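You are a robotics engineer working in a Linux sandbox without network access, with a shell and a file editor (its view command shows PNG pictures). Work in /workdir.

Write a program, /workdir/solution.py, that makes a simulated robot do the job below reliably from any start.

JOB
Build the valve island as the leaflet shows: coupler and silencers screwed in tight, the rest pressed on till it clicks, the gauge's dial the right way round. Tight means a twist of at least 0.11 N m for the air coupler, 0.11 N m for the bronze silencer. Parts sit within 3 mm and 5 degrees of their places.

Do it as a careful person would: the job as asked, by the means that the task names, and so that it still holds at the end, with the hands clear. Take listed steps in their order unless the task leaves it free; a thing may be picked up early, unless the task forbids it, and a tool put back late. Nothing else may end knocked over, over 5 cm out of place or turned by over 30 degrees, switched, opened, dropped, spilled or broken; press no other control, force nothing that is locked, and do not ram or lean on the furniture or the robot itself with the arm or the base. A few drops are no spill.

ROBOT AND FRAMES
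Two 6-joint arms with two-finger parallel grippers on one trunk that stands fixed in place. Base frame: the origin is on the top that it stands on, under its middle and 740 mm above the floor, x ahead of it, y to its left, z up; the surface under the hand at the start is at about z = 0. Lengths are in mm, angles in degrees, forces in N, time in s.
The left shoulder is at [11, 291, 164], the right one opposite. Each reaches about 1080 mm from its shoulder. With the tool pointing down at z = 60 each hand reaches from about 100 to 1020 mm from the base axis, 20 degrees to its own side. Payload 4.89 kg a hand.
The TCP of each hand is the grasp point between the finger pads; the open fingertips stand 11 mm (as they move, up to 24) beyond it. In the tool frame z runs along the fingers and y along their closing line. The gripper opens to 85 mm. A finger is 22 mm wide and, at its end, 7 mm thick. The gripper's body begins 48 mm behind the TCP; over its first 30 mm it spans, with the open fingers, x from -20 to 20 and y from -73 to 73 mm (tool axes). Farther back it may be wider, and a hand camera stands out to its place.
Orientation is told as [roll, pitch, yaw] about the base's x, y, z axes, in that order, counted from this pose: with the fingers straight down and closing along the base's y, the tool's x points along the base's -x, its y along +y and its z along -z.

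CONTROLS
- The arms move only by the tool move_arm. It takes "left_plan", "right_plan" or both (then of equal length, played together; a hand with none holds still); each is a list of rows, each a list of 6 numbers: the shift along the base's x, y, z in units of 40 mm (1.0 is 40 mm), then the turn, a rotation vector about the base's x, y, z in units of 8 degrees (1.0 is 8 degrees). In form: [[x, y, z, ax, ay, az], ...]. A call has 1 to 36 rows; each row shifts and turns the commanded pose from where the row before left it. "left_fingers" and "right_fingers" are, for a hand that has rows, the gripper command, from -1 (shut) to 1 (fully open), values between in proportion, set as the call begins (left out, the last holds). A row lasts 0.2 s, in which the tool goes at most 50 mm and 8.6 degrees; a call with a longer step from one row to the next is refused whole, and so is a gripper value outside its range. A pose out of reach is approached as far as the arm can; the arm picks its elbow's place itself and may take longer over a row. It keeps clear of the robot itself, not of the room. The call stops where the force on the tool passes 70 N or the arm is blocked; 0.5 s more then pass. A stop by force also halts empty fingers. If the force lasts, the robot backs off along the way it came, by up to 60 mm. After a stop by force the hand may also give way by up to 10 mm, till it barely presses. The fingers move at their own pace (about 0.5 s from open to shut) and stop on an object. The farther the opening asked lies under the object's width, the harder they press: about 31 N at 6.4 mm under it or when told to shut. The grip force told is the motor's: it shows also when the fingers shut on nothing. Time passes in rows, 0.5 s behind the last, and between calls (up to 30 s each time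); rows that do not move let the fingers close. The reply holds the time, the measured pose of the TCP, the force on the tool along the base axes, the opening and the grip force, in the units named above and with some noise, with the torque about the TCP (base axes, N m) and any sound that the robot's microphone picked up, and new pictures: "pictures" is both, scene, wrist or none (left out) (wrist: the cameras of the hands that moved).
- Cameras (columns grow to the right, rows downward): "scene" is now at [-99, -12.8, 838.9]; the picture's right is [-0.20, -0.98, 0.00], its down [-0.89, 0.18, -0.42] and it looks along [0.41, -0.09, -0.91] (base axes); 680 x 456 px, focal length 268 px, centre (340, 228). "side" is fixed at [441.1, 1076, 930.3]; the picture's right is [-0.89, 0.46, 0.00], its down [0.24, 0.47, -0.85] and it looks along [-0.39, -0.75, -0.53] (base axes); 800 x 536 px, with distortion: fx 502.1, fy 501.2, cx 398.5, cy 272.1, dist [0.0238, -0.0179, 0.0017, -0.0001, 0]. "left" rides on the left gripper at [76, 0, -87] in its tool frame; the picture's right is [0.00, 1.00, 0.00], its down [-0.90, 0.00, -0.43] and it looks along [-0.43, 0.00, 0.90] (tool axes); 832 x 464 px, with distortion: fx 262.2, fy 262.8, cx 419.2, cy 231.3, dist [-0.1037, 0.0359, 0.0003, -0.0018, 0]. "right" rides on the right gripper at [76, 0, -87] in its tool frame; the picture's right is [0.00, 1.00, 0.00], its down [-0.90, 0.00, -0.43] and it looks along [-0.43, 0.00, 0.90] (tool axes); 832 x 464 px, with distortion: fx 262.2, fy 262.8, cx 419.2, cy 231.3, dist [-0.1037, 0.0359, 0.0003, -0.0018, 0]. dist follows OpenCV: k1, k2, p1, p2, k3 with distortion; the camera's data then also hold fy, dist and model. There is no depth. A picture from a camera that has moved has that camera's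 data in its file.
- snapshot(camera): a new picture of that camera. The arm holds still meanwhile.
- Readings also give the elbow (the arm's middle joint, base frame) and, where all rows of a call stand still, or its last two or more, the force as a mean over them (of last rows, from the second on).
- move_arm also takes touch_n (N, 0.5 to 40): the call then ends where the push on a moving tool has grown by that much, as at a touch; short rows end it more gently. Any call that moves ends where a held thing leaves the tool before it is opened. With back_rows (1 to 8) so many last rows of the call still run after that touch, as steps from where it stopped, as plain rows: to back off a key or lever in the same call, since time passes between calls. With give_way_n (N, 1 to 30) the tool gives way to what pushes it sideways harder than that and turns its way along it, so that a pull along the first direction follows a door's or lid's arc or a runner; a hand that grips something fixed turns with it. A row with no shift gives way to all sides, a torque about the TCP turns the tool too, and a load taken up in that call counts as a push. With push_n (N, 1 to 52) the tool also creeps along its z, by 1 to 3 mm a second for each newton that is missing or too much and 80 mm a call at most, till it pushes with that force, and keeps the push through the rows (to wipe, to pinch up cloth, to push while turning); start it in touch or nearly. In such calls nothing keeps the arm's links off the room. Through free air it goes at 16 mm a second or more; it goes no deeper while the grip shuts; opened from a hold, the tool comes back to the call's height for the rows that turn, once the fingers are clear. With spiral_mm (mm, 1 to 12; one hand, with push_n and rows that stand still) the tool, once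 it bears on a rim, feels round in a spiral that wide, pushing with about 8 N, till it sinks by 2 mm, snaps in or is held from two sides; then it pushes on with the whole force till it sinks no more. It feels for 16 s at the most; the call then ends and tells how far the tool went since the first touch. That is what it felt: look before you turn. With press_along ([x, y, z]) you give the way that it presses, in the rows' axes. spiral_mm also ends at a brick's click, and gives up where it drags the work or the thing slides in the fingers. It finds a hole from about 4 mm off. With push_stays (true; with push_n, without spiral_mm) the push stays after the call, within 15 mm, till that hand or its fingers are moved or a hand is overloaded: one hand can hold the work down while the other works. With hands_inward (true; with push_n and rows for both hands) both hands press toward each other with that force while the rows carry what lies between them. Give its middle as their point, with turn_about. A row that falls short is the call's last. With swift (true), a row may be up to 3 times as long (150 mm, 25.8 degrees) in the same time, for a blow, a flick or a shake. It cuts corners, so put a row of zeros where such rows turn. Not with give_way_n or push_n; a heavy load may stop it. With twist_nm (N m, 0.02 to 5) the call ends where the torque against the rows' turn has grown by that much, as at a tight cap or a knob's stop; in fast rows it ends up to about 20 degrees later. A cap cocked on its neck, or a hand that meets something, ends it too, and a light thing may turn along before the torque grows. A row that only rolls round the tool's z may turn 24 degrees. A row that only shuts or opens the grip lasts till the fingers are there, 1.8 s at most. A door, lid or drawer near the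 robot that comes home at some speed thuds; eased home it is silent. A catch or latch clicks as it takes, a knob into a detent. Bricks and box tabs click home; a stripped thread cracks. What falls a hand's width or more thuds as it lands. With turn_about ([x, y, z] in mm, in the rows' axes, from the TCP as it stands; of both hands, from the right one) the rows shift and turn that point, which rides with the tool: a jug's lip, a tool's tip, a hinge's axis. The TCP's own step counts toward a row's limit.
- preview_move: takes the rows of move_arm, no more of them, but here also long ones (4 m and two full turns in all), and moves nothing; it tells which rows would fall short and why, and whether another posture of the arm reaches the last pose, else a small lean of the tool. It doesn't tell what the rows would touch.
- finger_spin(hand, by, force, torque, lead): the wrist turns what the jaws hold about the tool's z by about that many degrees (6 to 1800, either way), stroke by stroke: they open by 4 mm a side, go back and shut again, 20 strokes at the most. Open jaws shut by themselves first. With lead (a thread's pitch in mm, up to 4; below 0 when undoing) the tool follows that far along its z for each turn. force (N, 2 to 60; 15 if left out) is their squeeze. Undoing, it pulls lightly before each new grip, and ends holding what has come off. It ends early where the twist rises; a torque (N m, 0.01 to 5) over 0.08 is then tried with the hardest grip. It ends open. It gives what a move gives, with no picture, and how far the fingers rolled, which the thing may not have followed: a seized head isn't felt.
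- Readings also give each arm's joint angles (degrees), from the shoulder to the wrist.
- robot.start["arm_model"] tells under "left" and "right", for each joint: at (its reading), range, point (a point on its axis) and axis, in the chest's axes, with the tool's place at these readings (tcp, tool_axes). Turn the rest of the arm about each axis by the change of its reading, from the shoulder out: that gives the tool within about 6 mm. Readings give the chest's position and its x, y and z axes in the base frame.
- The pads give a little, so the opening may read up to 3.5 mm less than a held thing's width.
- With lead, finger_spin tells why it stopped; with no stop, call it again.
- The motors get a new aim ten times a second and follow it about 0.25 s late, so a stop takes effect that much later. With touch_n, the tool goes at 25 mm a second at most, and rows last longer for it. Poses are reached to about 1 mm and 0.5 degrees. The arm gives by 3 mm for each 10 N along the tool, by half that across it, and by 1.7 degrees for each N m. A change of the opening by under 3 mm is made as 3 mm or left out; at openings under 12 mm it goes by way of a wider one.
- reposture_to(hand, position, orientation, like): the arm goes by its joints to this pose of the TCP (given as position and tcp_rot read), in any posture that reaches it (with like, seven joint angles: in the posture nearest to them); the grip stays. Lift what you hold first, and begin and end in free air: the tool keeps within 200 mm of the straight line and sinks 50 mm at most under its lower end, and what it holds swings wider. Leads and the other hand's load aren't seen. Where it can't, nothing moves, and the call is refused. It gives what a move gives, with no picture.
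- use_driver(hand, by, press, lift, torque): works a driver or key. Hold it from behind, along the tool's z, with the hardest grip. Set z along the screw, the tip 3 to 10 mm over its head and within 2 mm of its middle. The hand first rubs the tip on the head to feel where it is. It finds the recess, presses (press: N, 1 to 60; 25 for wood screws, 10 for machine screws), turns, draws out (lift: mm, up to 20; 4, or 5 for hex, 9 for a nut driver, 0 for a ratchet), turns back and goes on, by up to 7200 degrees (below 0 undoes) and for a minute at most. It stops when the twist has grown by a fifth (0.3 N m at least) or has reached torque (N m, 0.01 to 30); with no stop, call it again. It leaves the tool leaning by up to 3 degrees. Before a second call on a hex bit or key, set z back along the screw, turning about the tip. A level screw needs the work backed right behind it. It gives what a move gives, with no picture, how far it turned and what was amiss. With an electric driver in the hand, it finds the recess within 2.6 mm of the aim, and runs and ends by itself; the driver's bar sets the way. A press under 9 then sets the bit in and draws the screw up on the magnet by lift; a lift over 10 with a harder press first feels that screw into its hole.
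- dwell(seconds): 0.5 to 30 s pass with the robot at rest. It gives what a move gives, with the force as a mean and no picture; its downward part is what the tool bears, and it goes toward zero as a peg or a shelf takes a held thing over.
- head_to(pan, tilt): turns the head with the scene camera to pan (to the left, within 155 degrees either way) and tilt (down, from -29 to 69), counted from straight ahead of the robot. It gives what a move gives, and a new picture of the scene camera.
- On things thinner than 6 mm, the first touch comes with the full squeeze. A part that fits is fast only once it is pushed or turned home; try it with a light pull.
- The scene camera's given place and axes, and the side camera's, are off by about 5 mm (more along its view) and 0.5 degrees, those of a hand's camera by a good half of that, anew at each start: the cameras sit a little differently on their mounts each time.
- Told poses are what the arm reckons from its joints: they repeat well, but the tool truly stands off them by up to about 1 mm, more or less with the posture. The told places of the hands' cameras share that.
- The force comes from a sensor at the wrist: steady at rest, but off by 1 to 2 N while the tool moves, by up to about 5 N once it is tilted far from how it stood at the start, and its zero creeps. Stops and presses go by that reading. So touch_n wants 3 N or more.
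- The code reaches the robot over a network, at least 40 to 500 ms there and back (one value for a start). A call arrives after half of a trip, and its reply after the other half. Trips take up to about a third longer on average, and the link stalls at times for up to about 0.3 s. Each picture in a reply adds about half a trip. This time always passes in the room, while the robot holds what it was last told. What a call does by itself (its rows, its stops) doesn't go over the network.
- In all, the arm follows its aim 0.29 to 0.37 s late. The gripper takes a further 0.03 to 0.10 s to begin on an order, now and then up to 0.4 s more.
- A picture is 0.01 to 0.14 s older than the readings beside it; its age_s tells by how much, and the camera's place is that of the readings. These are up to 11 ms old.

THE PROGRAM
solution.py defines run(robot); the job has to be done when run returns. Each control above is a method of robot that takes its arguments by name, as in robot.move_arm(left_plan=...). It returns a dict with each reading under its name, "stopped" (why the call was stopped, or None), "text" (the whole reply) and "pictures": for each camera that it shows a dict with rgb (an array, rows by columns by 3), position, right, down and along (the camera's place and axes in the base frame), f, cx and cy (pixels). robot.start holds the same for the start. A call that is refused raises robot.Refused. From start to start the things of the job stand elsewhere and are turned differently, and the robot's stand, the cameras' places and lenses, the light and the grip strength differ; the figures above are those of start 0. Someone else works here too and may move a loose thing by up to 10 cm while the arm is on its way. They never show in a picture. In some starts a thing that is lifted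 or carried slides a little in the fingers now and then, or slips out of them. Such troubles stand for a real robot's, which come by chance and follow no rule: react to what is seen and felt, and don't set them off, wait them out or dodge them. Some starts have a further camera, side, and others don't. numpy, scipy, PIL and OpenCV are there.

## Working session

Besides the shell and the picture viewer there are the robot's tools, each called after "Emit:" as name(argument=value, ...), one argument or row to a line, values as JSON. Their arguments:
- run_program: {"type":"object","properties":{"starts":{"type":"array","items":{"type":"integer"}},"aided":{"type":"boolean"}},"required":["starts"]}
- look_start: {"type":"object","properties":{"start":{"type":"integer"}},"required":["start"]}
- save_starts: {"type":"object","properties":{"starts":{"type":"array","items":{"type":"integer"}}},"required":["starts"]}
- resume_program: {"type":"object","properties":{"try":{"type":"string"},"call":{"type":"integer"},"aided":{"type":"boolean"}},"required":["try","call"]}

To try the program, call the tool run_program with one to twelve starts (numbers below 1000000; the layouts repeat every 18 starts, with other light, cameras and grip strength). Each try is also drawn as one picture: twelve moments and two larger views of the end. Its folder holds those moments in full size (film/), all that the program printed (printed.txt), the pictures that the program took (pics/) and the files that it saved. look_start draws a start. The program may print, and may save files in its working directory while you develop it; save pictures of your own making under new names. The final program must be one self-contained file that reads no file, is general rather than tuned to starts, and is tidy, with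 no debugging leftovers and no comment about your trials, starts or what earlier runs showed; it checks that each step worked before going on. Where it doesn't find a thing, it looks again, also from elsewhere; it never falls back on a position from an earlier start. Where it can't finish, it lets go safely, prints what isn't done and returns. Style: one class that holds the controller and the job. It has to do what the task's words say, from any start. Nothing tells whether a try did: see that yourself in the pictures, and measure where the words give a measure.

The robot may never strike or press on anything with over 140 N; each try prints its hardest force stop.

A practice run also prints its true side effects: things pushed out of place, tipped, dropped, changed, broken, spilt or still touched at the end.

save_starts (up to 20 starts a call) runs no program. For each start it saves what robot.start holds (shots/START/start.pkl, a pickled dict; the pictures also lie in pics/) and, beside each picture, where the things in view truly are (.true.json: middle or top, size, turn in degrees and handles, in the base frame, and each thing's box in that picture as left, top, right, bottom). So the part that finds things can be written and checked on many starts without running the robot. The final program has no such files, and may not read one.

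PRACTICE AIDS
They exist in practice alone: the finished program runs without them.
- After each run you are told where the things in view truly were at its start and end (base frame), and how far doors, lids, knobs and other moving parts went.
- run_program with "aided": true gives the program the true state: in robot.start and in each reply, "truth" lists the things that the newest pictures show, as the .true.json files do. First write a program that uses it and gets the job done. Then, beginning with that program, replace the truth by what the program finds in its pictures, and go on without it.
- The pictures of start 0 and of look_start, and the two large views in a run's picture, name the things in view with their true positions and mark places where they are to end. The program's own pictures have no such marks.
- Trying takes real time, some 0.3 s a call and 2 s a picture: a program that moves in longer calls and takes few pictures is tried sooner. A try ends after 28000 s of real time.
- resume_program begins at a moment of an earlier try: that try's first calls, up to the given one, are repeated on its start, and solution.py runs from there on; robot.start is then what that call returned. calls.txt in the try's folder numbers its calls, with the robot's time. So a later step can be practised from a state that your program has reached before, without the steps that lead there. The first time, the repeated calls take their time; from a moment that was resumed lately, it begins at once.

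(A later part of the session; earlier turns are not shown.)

View /workdir/v/scenes0.png

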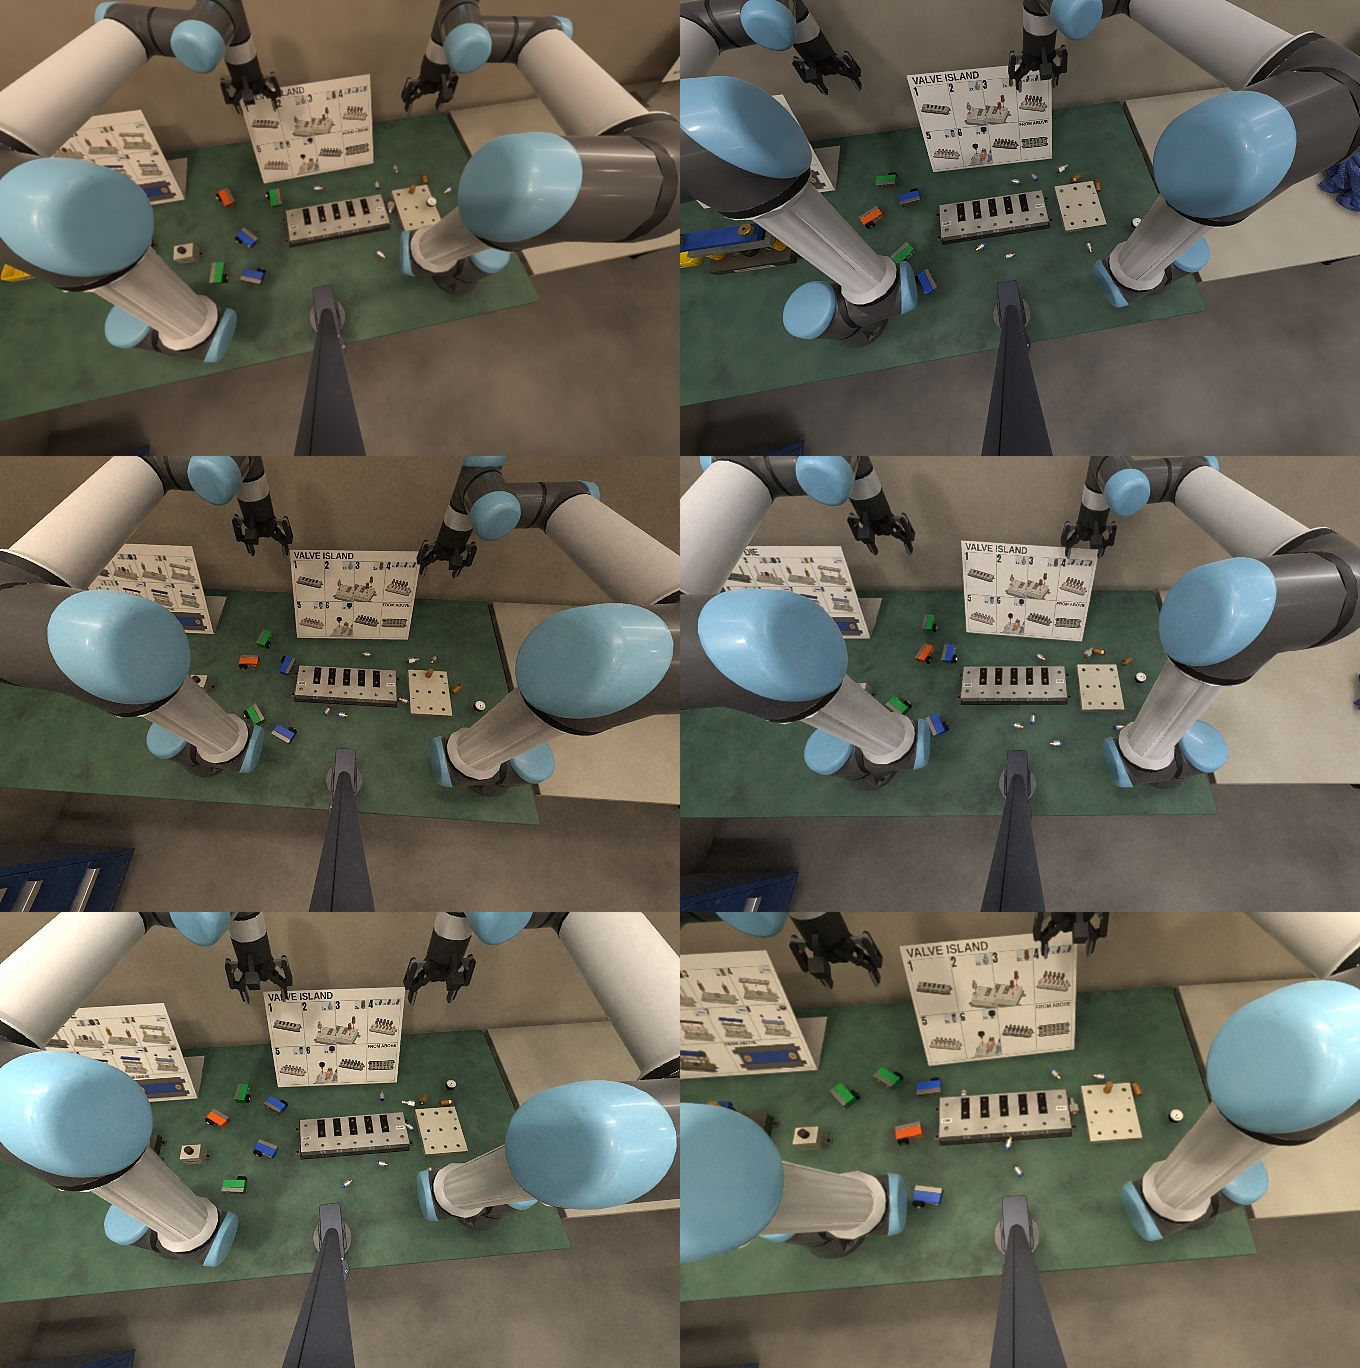

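View /workdir/v/scenes1.png

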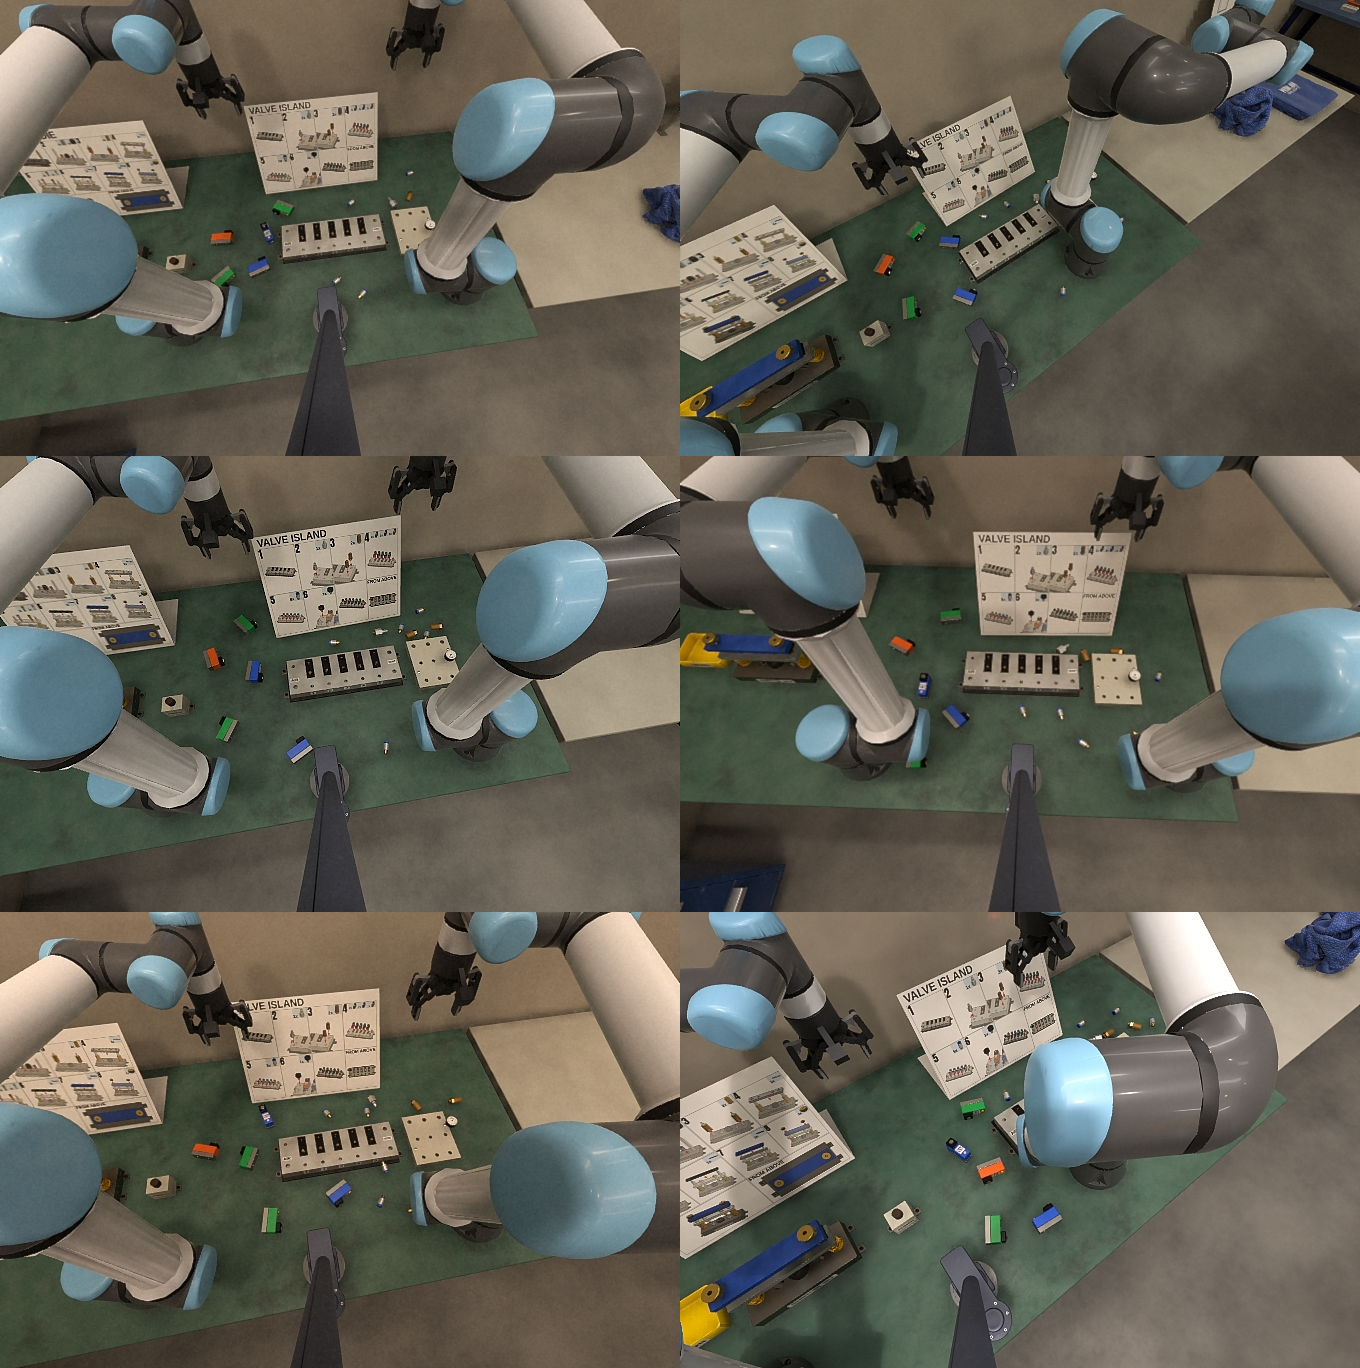

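View /workdir/v/scenes2.png

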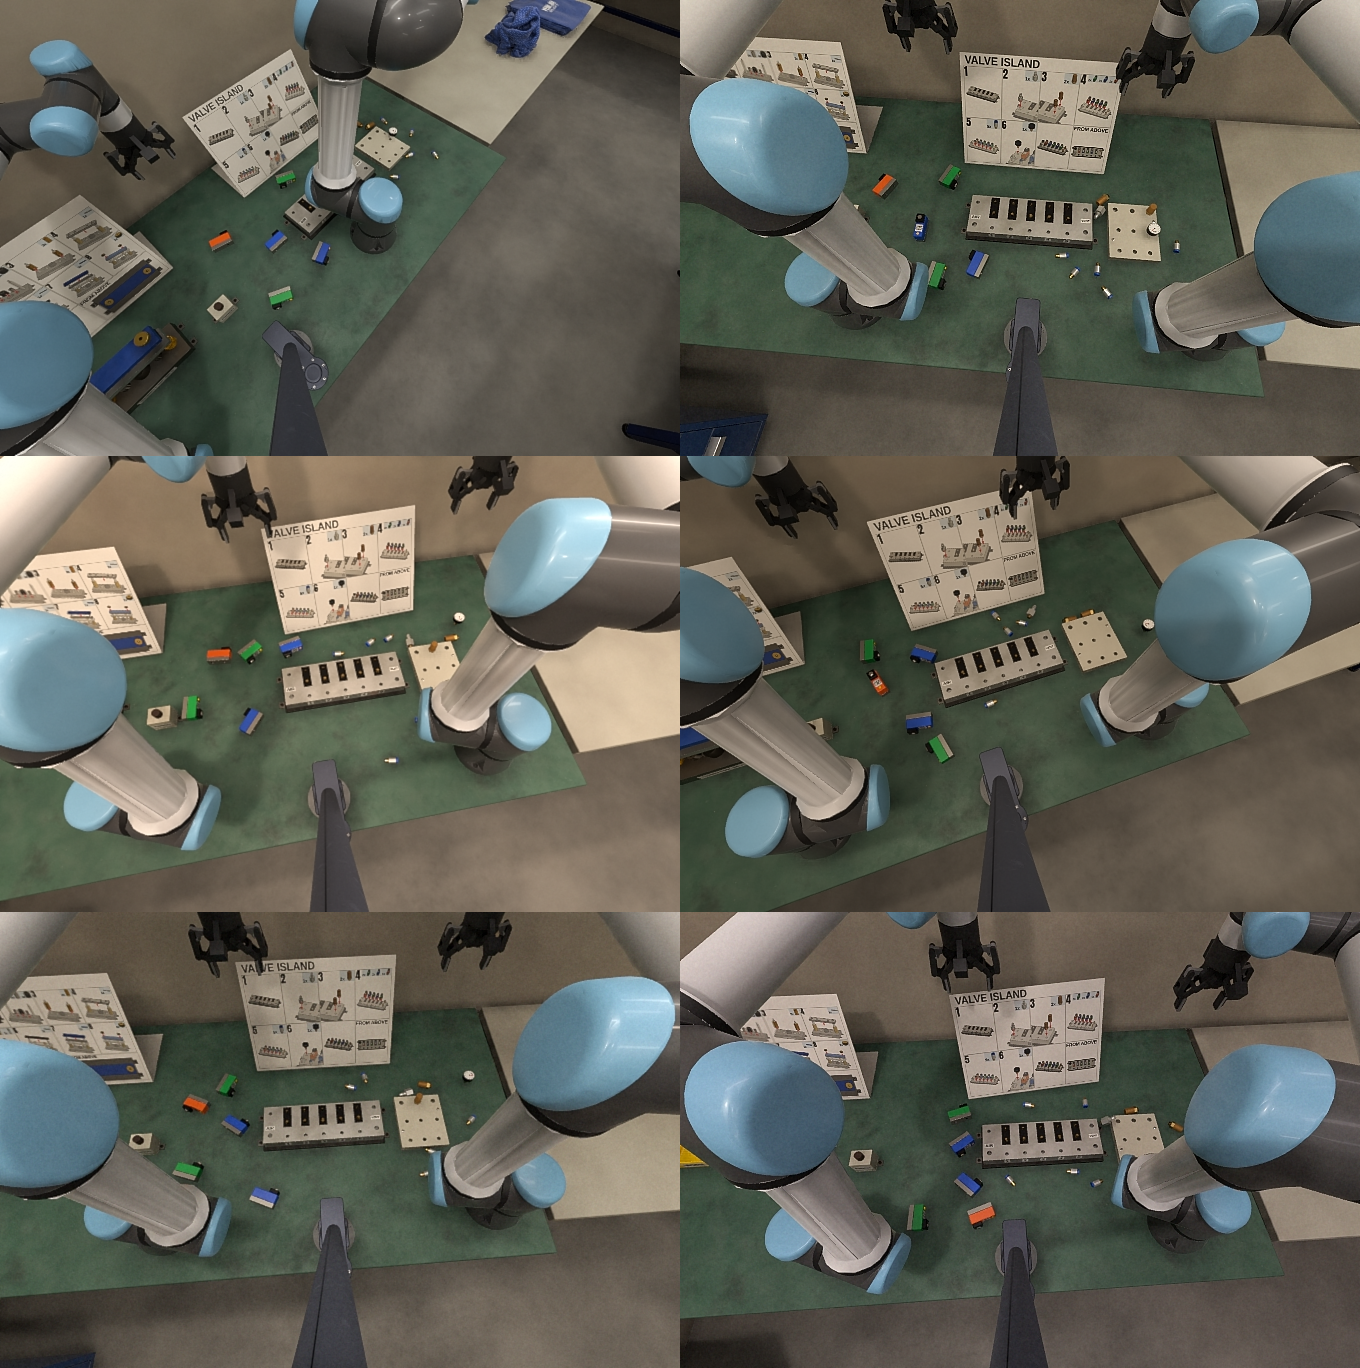

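```bash
cd /workdir; cat > lib0.py <<'EOF'
import numpy as np, cv2, pickle, math
from scipy.spatial.transform import Rotation as Rot
R0=np.diag([-1.,1.,-1.])
def rpy2R(rpy): return Rot.from_euler('xyz',rpy,degrees=True).as_matrix()@R0
def R2rpy(R): return Rot.from_matrix(R@R0.T).as_euler('xyz',degrees=True)
def unit(v): v=np.array(v,float); return v/np.linalg.norm(v)
def frame(z,x):
    z=unit(z); x=np.array(x,float); x=unit(x-z*(x@z)); return np.column_stack([x,np.cross(z,x),z])
CAMP=np.array([76.,0,-87]); CAMA=unit([-0.43,0,0.903])
class H:
    def __init__(s,robot):
        s.r=robot; s.last=robot.start; s.n=0; s.log=[]
    def pose(s,h): return np.array(s.last[h+'_position'],float), rpy2R(s.last[h+'_tcp_rot'])
    def rows(s,h,p,R,step=45,deg=8):
        p0,R0_=s.pose(h); d=np.array(p)-p0; rv=Rot.from_matrix(R@R0_.T).as_rotvec(degrees=True)
        n=max(1,int(math.ceil(max(np.linalg.norm(d)/step,np.linalg.norm(rv)/deg))))
        return [list(d/n/40)+list(rv/n/8)]*n
    def go(s,h,p,R,f=None,step=45,deg=8,**k):
        rows=s.rows(h,p,R,step,deg)
        while rows:
            a={h+'_plan':rows[:36]}; rows=rows[36:]
            if f is not None: a[h+'_fingers']=f
            s.last=s.r.move_arm(**a,**k)
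            if s.last['stopped']: break
        pp,RR=s.pose(h)
        print('go',h,np.round(p,1),'->',pp,s.last[h+'_tcp_rot'],'stop',s.last['stopped'],'J',s.last[h+'_joint angles'],'F',s.last[h+'_wrist_force'],'gap',s.last[h+'_finger_gap'],'t',s.last['time_s'])
        return s.last
    def snap(s,c,name=None):
        r=s.r.snapshot(camera=c)
        p=r['pictures'][c]
        s.log.append((name,c,p,{k:v for k,v in r.items() if k!='pictures'}))
        return p
    def look(s,h,campos,target,side,**k):
        al=unit(np.array(target,float)-campos)
        # camera frame: along, 'side' = where the tool x roughly points
        Fw=frame(al,side); Ft=frame(CAMA,[1,0,0]); R=Fw@Ft.T
        s.go(h,np.array(campos)-R@CAMP,R,**k)
        return s.snap(h)
    def save(s,n='log.pkl'): pickle.dump(s.log,open(n,'wb'))
EOF
cat > ex1.py <<'EOF'
def run(robot):
    s=H(robot)
    T={t['name']:t for t in robot.start['truth']} if isinstance(robot.start['truth'],list) else robot.start['truth']
    print(robot.start['truth'])
    print([a for a in dir(robot) if not a.startswith('_')])
    s.go('left',[400,350,350],R0)
    # leaflet
    s.go('right',[380,-200,330],R0)
    s.look('right',np.array([380,-70,290]),[590,-65,140],[-1,0,-1])
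    for y in (90,-10,-115,-220):
        s.look('right',np.array([500,y,290]),[625,y,200],[-1,0,-1])
    for y in (-220,-115,-10,90):
        s.look('right',np.array([440,y,170]),[555,y,70],[-1,0,-1])
    s.go('right',[380,-120,250],R0)
    s.look('right',np.array([300,-120,260]),[315,-120,30],[-1,0,0])
    s.look('right',np.array([300,-40,180]),[315,-40,30],[-1,0,0])
    s.look('right',np.array([300,-200,180]),[315,-200,30],[-1,0,0])
    s.look('right',np.array([300,-370,200]),[315,-370,30],[-1,0,0])
    s.save()
EOF
cat lib0.py ex1.py > solution.py
```

```text
(no output)
```

Emit:
run_program(
  starts=[0],
  aided=true,
)

```text
start 0: the program ran to its end; ended at 42 s after 29 calls; force stops 0; side effects: none; picture: runs/002_start0/film.png
truly, at the start (base frame, mm): air coupler middle [323.0, -284.0, 11.0], turned -114.0 degrees; bronze silencer middle [362.0, -370.0, 34.0], turned 90.0 degrees; bronze silencer middle [416.0, -442.0, 10.0], turned -100.0 degrees; orange solenoid valve middle [469.0, 284.0, 12.0], turned 149.0 degrees; blue solenoid valve middle [173.0, 204.0, 12.0], turned -28.0 degrees; green solenoid valve middle [198.0, 305.0, 12.0], turned -121.0 degrees; blue solenoid valve middle [297.0, 220.0, 12.0], turned 127.0 degrees; green solenoid valve middle [436.0, 116.0, 12.0], turned 88.0 degrees; push-in fitting middle [452.0, -46.0, 8.0], turned -101.0 degrees; push-in fitting middle [424.0, -262.0, 8.0], turned -7.0 degrees; push-in fitting middle [480.0, -349.0, 8.0], turned -180.0 degrees; push-in fitting middle [160.0, -204.0, 8.0], turned -142.0 degrees; push-in fitting middle [349.0, -506.0, 8.0], turned 113.0 degrees; pressure gauge middle [300.0, -417.0, 28.0], turned -90.0 degrees; leaflet middle [618.0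, -62.0, 133.0], turned -88.0 degrees
truly, at the end (base frame, mm): air coupler middle [323.0, -284.0, 11.0], turned -114.0 degrees; bronze silencer middle [362.0, -370.0, 34.0], turned 90.0 degrees; bronze silencer middle [416.0, -442.0, 10.0], turned -100.0 degrees; orange solenoid valve middle [469.0, 284.0, 12.0], turned 149.0 degrees; blue solenoid valve middle [173.0, 204.0, 12.0], turned -28.0 degrees; green solenoid valve middle [198.0, 305.0, 12.0], turned -121.0 degrees; blue solenoid valve middle [297.0, 220.0, 12.0], turned 127.0 degrees; green solenoid valve middle [436.0, 116.0, 12.0], turned 88.0 degrees; push-in fitting middle [452.0, -46.0, 8.0], turned -101.0 degrees; push-in fitting middle [424.0, -262.0, 8.0], turned -7.0 degrees; push-in fitting middle [480.0, -349.0, 8.0], turned -180.0 degrees; push-in fitting middle [160.0, -204.0, 8.0], turned -142.0 degrees; push-in fitting middle [349.0, -506.0, 8.0], turned 113.0 degrees; pressure gauge middle [300.0, -417.0, 28.0], turned -90.0 degrees; thumb nut middle [310.0, 552.0, 151.0], turned -90.0 degrees; burnt punch middle [280.0, 405.0, 35.0], turned 90.0 degrees
1.1] F [-0.4, -0.3, 0.0] gap 85.3 t 2.5
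go right [ 380 -200  330] -> [ 379.9 -200.3  329.9] [-0.2, -0.1, 0.0] stop None J [14.4, -17.5, 0.0, 107.1, 89.6, 90.2, 14.4] F [0.1, -0.3, -0.5] gap 85.3 t 4.6
go right [488.6 -67.9 250.8] -> [488.4 -68.  251.5] [0.8, -28.8, 0.3] stop None J [31.5, 0.5, 0.0, 115.0, 141.0, 103.7, 27.8] F [1.4, 0.1, -0.2] gap 85.3 t 6.8
go right [608.5  90.  250.3] -> [608.6  90.1 249.9] [0.3, -28.6, 0.1] stop None J [38.0, 26.5, 0.0, 81.6, 131.6, 106.9, 34.3] F [1.4, -0.1, 0.1] gap 85.3 t 9.8
go right [608.5 -10.  250.3] -> [608.7  -9.8 250.1] [0.0, -29.2, -0.1] stop None J [30.6, 17.5, 0.0, 95.2, 138.4, 104.4, 27.4] F [1.3, 0.9, -1.0] gap 85.3 t 12.3
go right [ 608.5 -115.   250.3] -> [ 608.2 -115.3  250.5] [0.1, -28.8, -0.1] stop None J [20.5, 9.1, 0.0, 106.1, 142.4, 99.7, 18.2] F [0.9, 0.7, -0.8] gap 85.3 t 14.9
go right [ 608.5 -220.   250.3] -> [ 608.1 -219.7  250.3] [0.1, -28.8, -0.1] stop None J [8.5, 2.3, 0.0, 114.0, 144.8, 94.0, 7.6] F [1.1, 0.4, -1.1] gap 85.3 t 17.4
go right [ 544.4 -220.   120.6] -> [ 544.7 -220.5  120.5] [-0.2, -23.6, 0.3] stop None J [9.4, 7.0, 0.0, 129.2, 159.6, 93.8, 8.3] F [1.5, -0.1, -0.3] gap 85.3 t 20.1
go right [ 544.4 -115.   120.6] -> [ 544.6 -114.8  120.8] [0.0, -23.6, 0.0] stop None J [22.4, 13.6, 0.0, 120.3, 155.8, 98.8, 20.7] F [1.6, 0.1, -0.7] gap 85.3 t 22.6
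go right [544.4 -10.  120.6] -> [544.4 -10.  120.5] [-0.1, -23.4, -0.1] stop None J [32.9, 21.3, 0.0, 108.6, 149.8, 102.6, 30.8] F [1.3, 0.0, -0.5] gap 85.3 t 25.1
go right [544.4  90.  120.6] -> [544.3  89.8 120.3] [-0.2, -23.4, -0.1] stop None J [40.7, 29.5, 0.0, 95.1, 142.6, 105.2, 38.4] F [1.2, -0.1, -0.3] gap 85.3 t 27.7
go right [ 380 -120  250] -> [ 379.5 -119.5  249.5] [0.6, -0.2, 0.4] stop None J [25.2, -8.9, 0.0, 112.6, 104.2, 89.5, 24.8] F [-0.1, -0.1, 0.0] gap 85.3 t 31.0
go right [ 338.4 -120.   151. ] -> [ 338.8 -120.7  151.5] [-0.4, 21.9, -0.2] stop None J [22.8, 1.8, 0.0, 115.1, 96.5, 82.0, 21.5] F [-1.2, 0.1, 1.4] gap 85.3 t 32.8
go right [342.1 -40.   72.4] -> [341.8 -39.7  72.3] [-0.3, 20.1, 0.0] stop None J [31.5, 14.9, 0.0, 113.8, 111.2, 79.9, 30.0] F [-0.7, -0.8, 0.9] gap 85.3 t 35.4
go right [ 342.1 -200.    72.4] -> [ 342.  -200.6   72.3] [0.7, 19.5, 0.0] stop None J [12.4, 1.2, 0.0, 129.5, 111.9, 85.3, 11.7] F [-0.5, -0.5, 0.4] gap 85.3 t 38.2
go right [ 340.9 -370.    92. ] -> [ 340.7 -369.8   92. ] [0.2, 20.4, 0.1] stop None J [-13.6, -9.1, 0.0, 135.2, 106.1, 94.6, -12.9] F [-1.0, -0.9, 0.8] gap 85.3 t 40.9
```

```bash
cd /workdir; ls runs/002_start0 runs/002_start0/pics; head -c 2500 runs/002_start0/printed.txt | tail -c 1000; cat runs/002_start0/calls.txt | head; grep -n "dir\|move_arm'" runs/002_start0/printed.txt | cut -c1-400
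```

```text
runs/002_start0:
calls.txt
film
film.png
log.pkl
pics
printed.txt
solution.py

runs/002_start0/pics:
000_left.json
000_left.png
000_right.json
000_right.png
000_scene.json
000_scene.png
000_side.json
000_side.png
005_right.json
005_right.png
007_right.json
007_right.png
010_right.json
010_right.png
012_right.json
012_right.png
015_right.json
015_right.png
017_right.json
017_right.png
020_right.json
020_right.png
022_right.json
022_right.png
025_right.json
025_right.png
029_right.json
029_right.png
031_right.json
031_right.png
034_right.json
034_right.png
036_right.json
036_right.png
8.0], 'size': [16.0, 16.0, 34.0], 'yaw': -180.0, 'tilt': 90, 'foot_top_z': [0.0, 16.0]}, {'name': 'push-in fitting', 'centre': [160.0, -204.0, 8.0], 'size': [16.0, 16.0, 34.0], 'yaw': -142.0, 'tilt': 90, 'foot_top_z': [0.0, 16.0]}, {'name': 'push-in fitting', 'centre': [349.0, -506.0, 8.0], 'size': [16.0, 16.0, 34.0], 'yaw': 113.0, 'tilt': 90, 'foot_top_z': [0.0, 16.0]}, {'name': 'pressure gauge', 'centre': [300.0, -417.0, 28.0], 'size': [33.0, 33.0, 37.0], 'yaw': -90.0, 'tilt': 0, 'foot_top_z': [9.0, 46.0]}, {'name': 'leaflet', 'centre': [618.0, -62.0, 133.0], 'size': [420.0, 193.0, 265.0], 'yaw': -88.0, 'tilt': 0, 'foot_top_z': [0.0, 265.0]}]
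['Refused', 'start']
go left [400 350 350] -> [399.8 349.3 349.1] [-0.2, -0.1, 0.0] stop None J [-11.1, -23.6, 0.0, 108.1, 84.5, 89.8, -11.1] F [-0.4, -0.3, 0.0] gap 85.3 t 2.5
go right [ 380 -200  330] -> [ 379.9 -200.3  329.9] [-0.2, -0.1, 0.0] stop None J [14.4, -17.5, 0.0, 107.1, 89.6, 90.2, 14.4] F [0.1, -0.3, -0.5] gap 85.3 t 4.6
go right 1 2.5 s move_arm
2 4.6 s move_arm
3 6.8 s move_arm
4 7.3 s snapshot
5 9.8 s move_arm
6 10.2 s snapshot
7 12.3 s move_arm
8 12.8 s snapshot
9 14.9 s move_arm
10 15.4 s snapshot
```

```bash
cd /workdir; python3 -c "
import cv2,numpy as np
P='runs/002_start0/pics/'
def L(n,s=1):
    i=cv2.imread(P+n+'_right.png')[::-1,::-1]; return cv2.resize(i,None,fx=s,fy=s,interpolation=cv2.INTER_CUBIC)
cv2.imwrite('v/a.png',L('005',2))
cv2.imwrite('v/b.png',np.vstack([np.hstack([L('007'),L('010')]),np.hstack([L('012'),L('015')])]))
cv2.imwrite('v/c.png',np.vstack([np.hstack([L('025'),L('022')]),np.hstack([L('020'),L('017')])]))
cv2.imwrite('v/d.png',np.vstack([np.hstack([L('029'),L('031')]),np.hstack([L('034'),L('036')])]))
"
```

```text
(no output)
```

View /workdir/v/a.png

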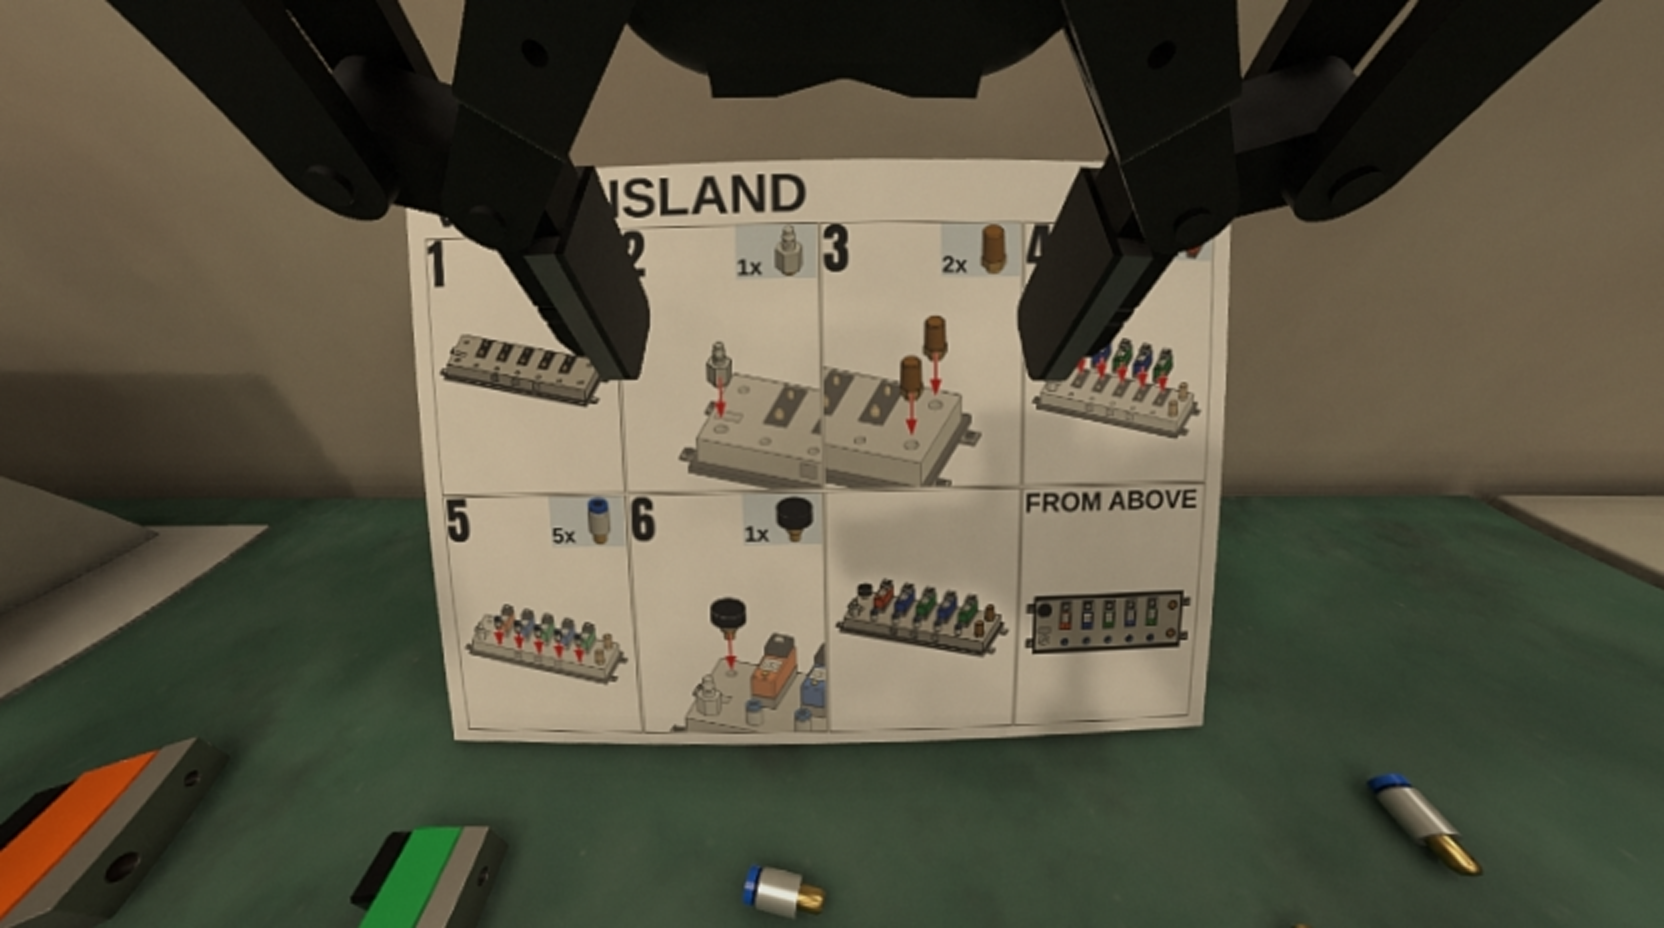

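View /workdir/v/b.png

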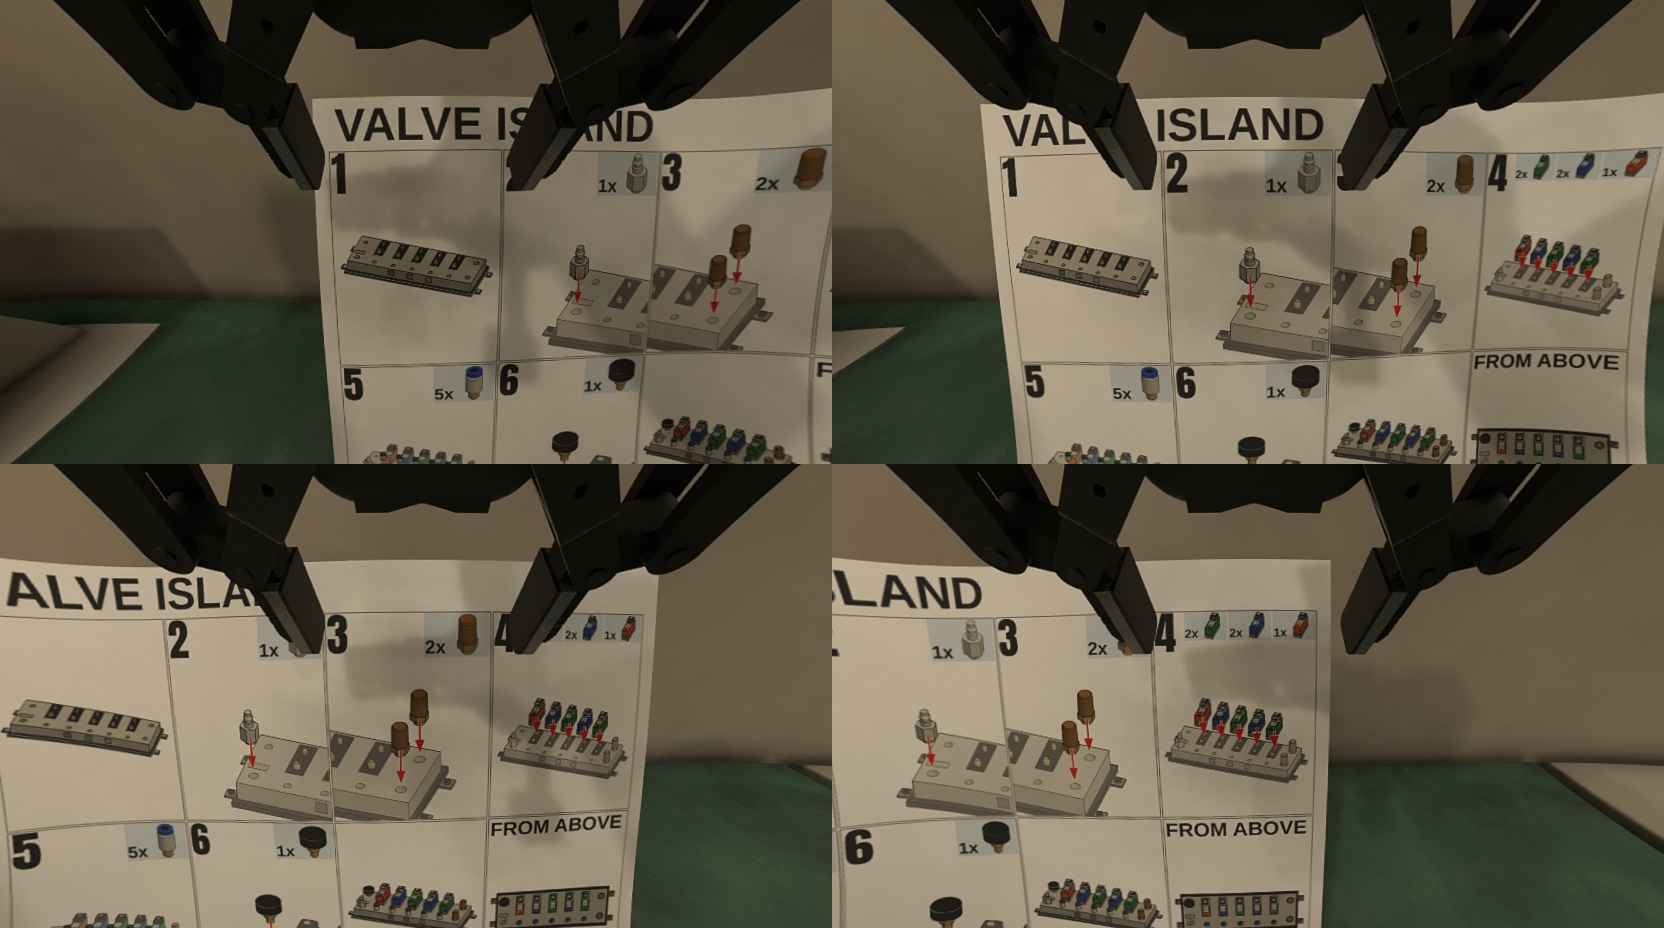

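View /workdir/v/c.png

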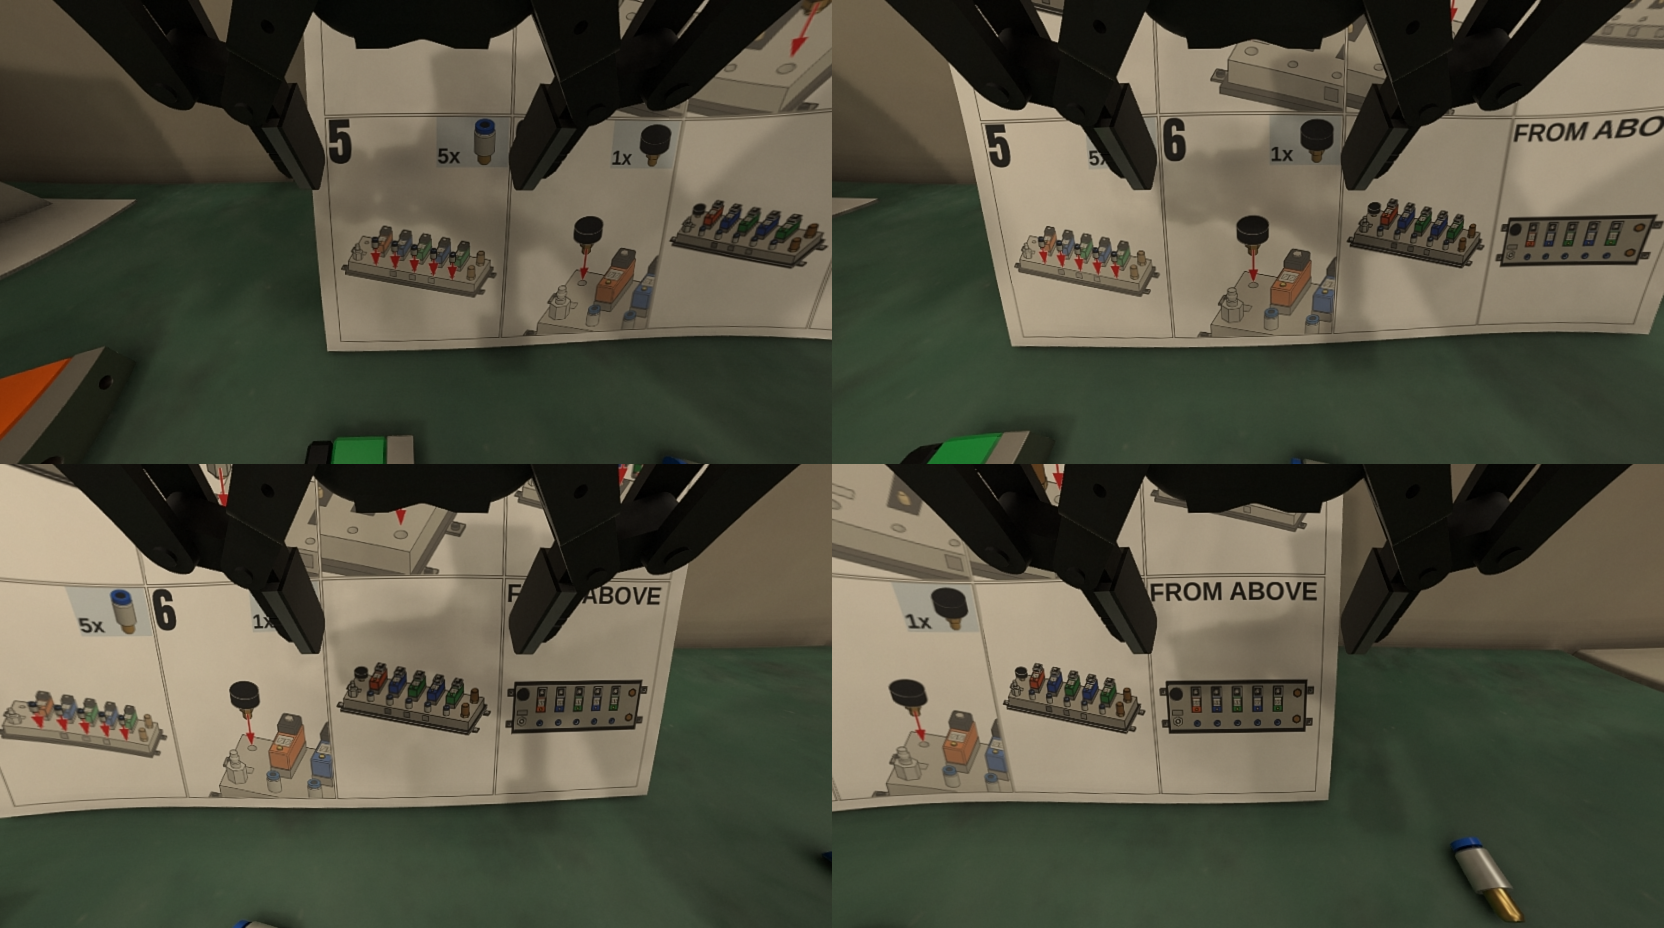

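View /workdir/v/d.png

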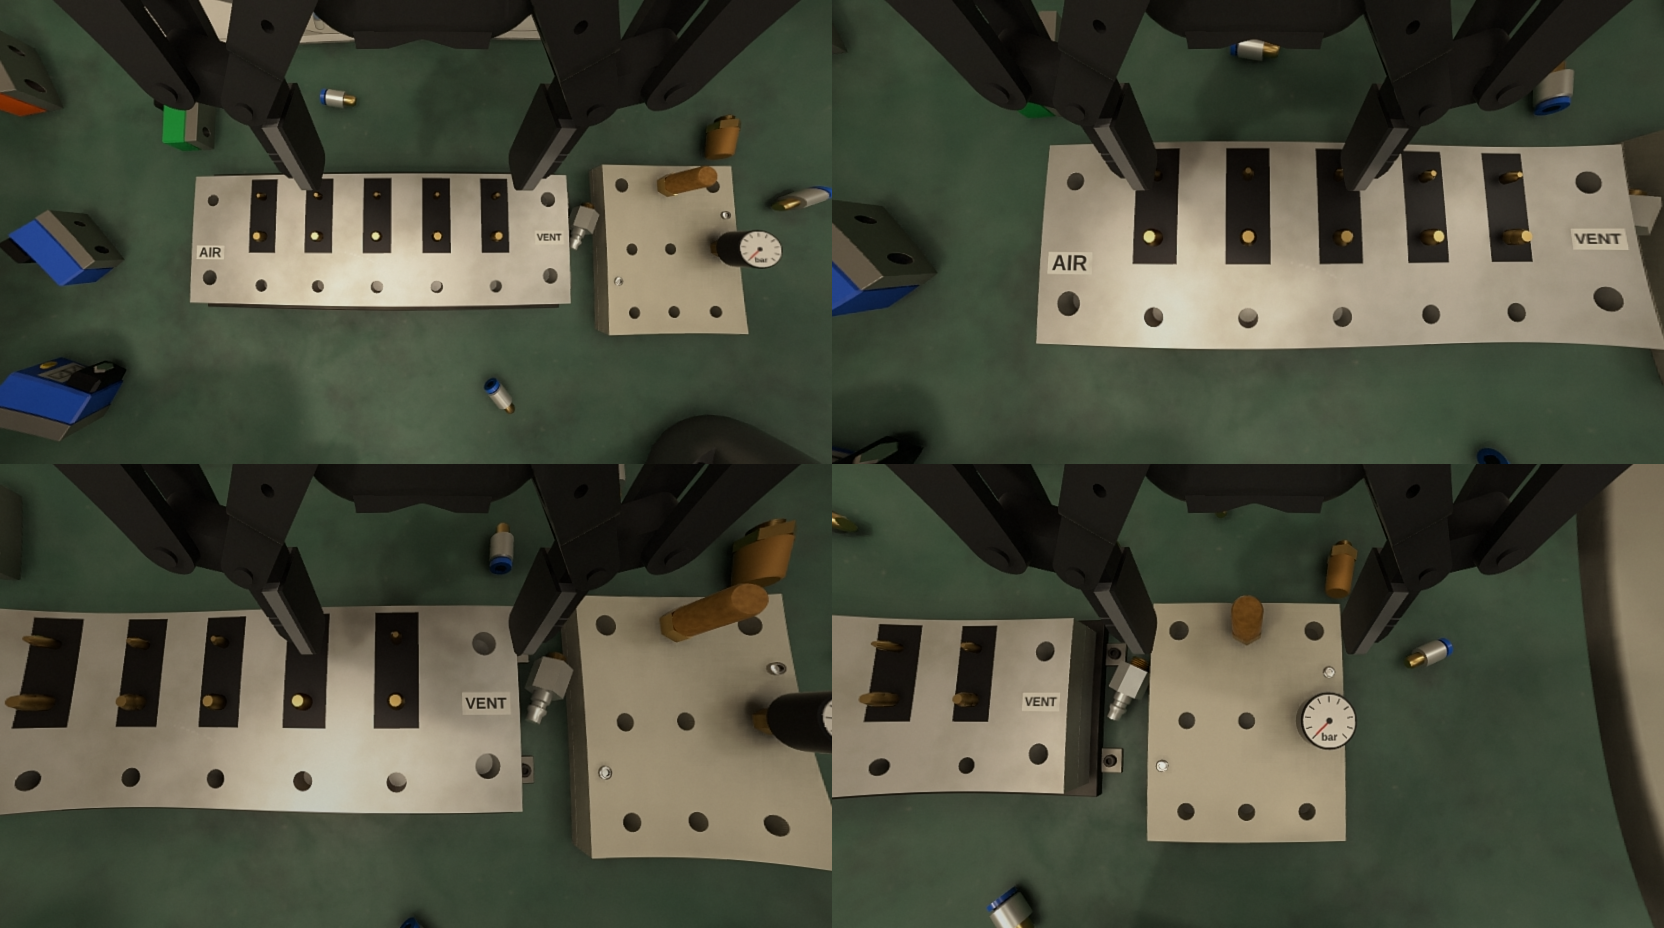

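```bash
cd /workdir; python3 -c "
import cv2,numpy as np
P='runs/002_start0/pics/'
def L(n,s=1):
    i=cv2.imread(P+n+'_right.png')[::-1,::-1]; return i
a=L('017')[190:290,160:500]; b=L('020')[200:340,180:330]; c=L('015')[130:330,310:500]
f=lambda i,s:cv2.resize(i,None,fx=s,fy=s,interpolation=cv2.INTER_CUBIC)
a=f(a,5);b=f(b,5);c=f(c,3.5)
o=np.zeros((1200,1700,3),np.uint8);o[:500,:1700]=a;o[500:,:750]=b;o[500:,750:750+c.shape[1]]=c
cv2.imwrite('v/a.png',o)
"
```

```text
(no output)
```

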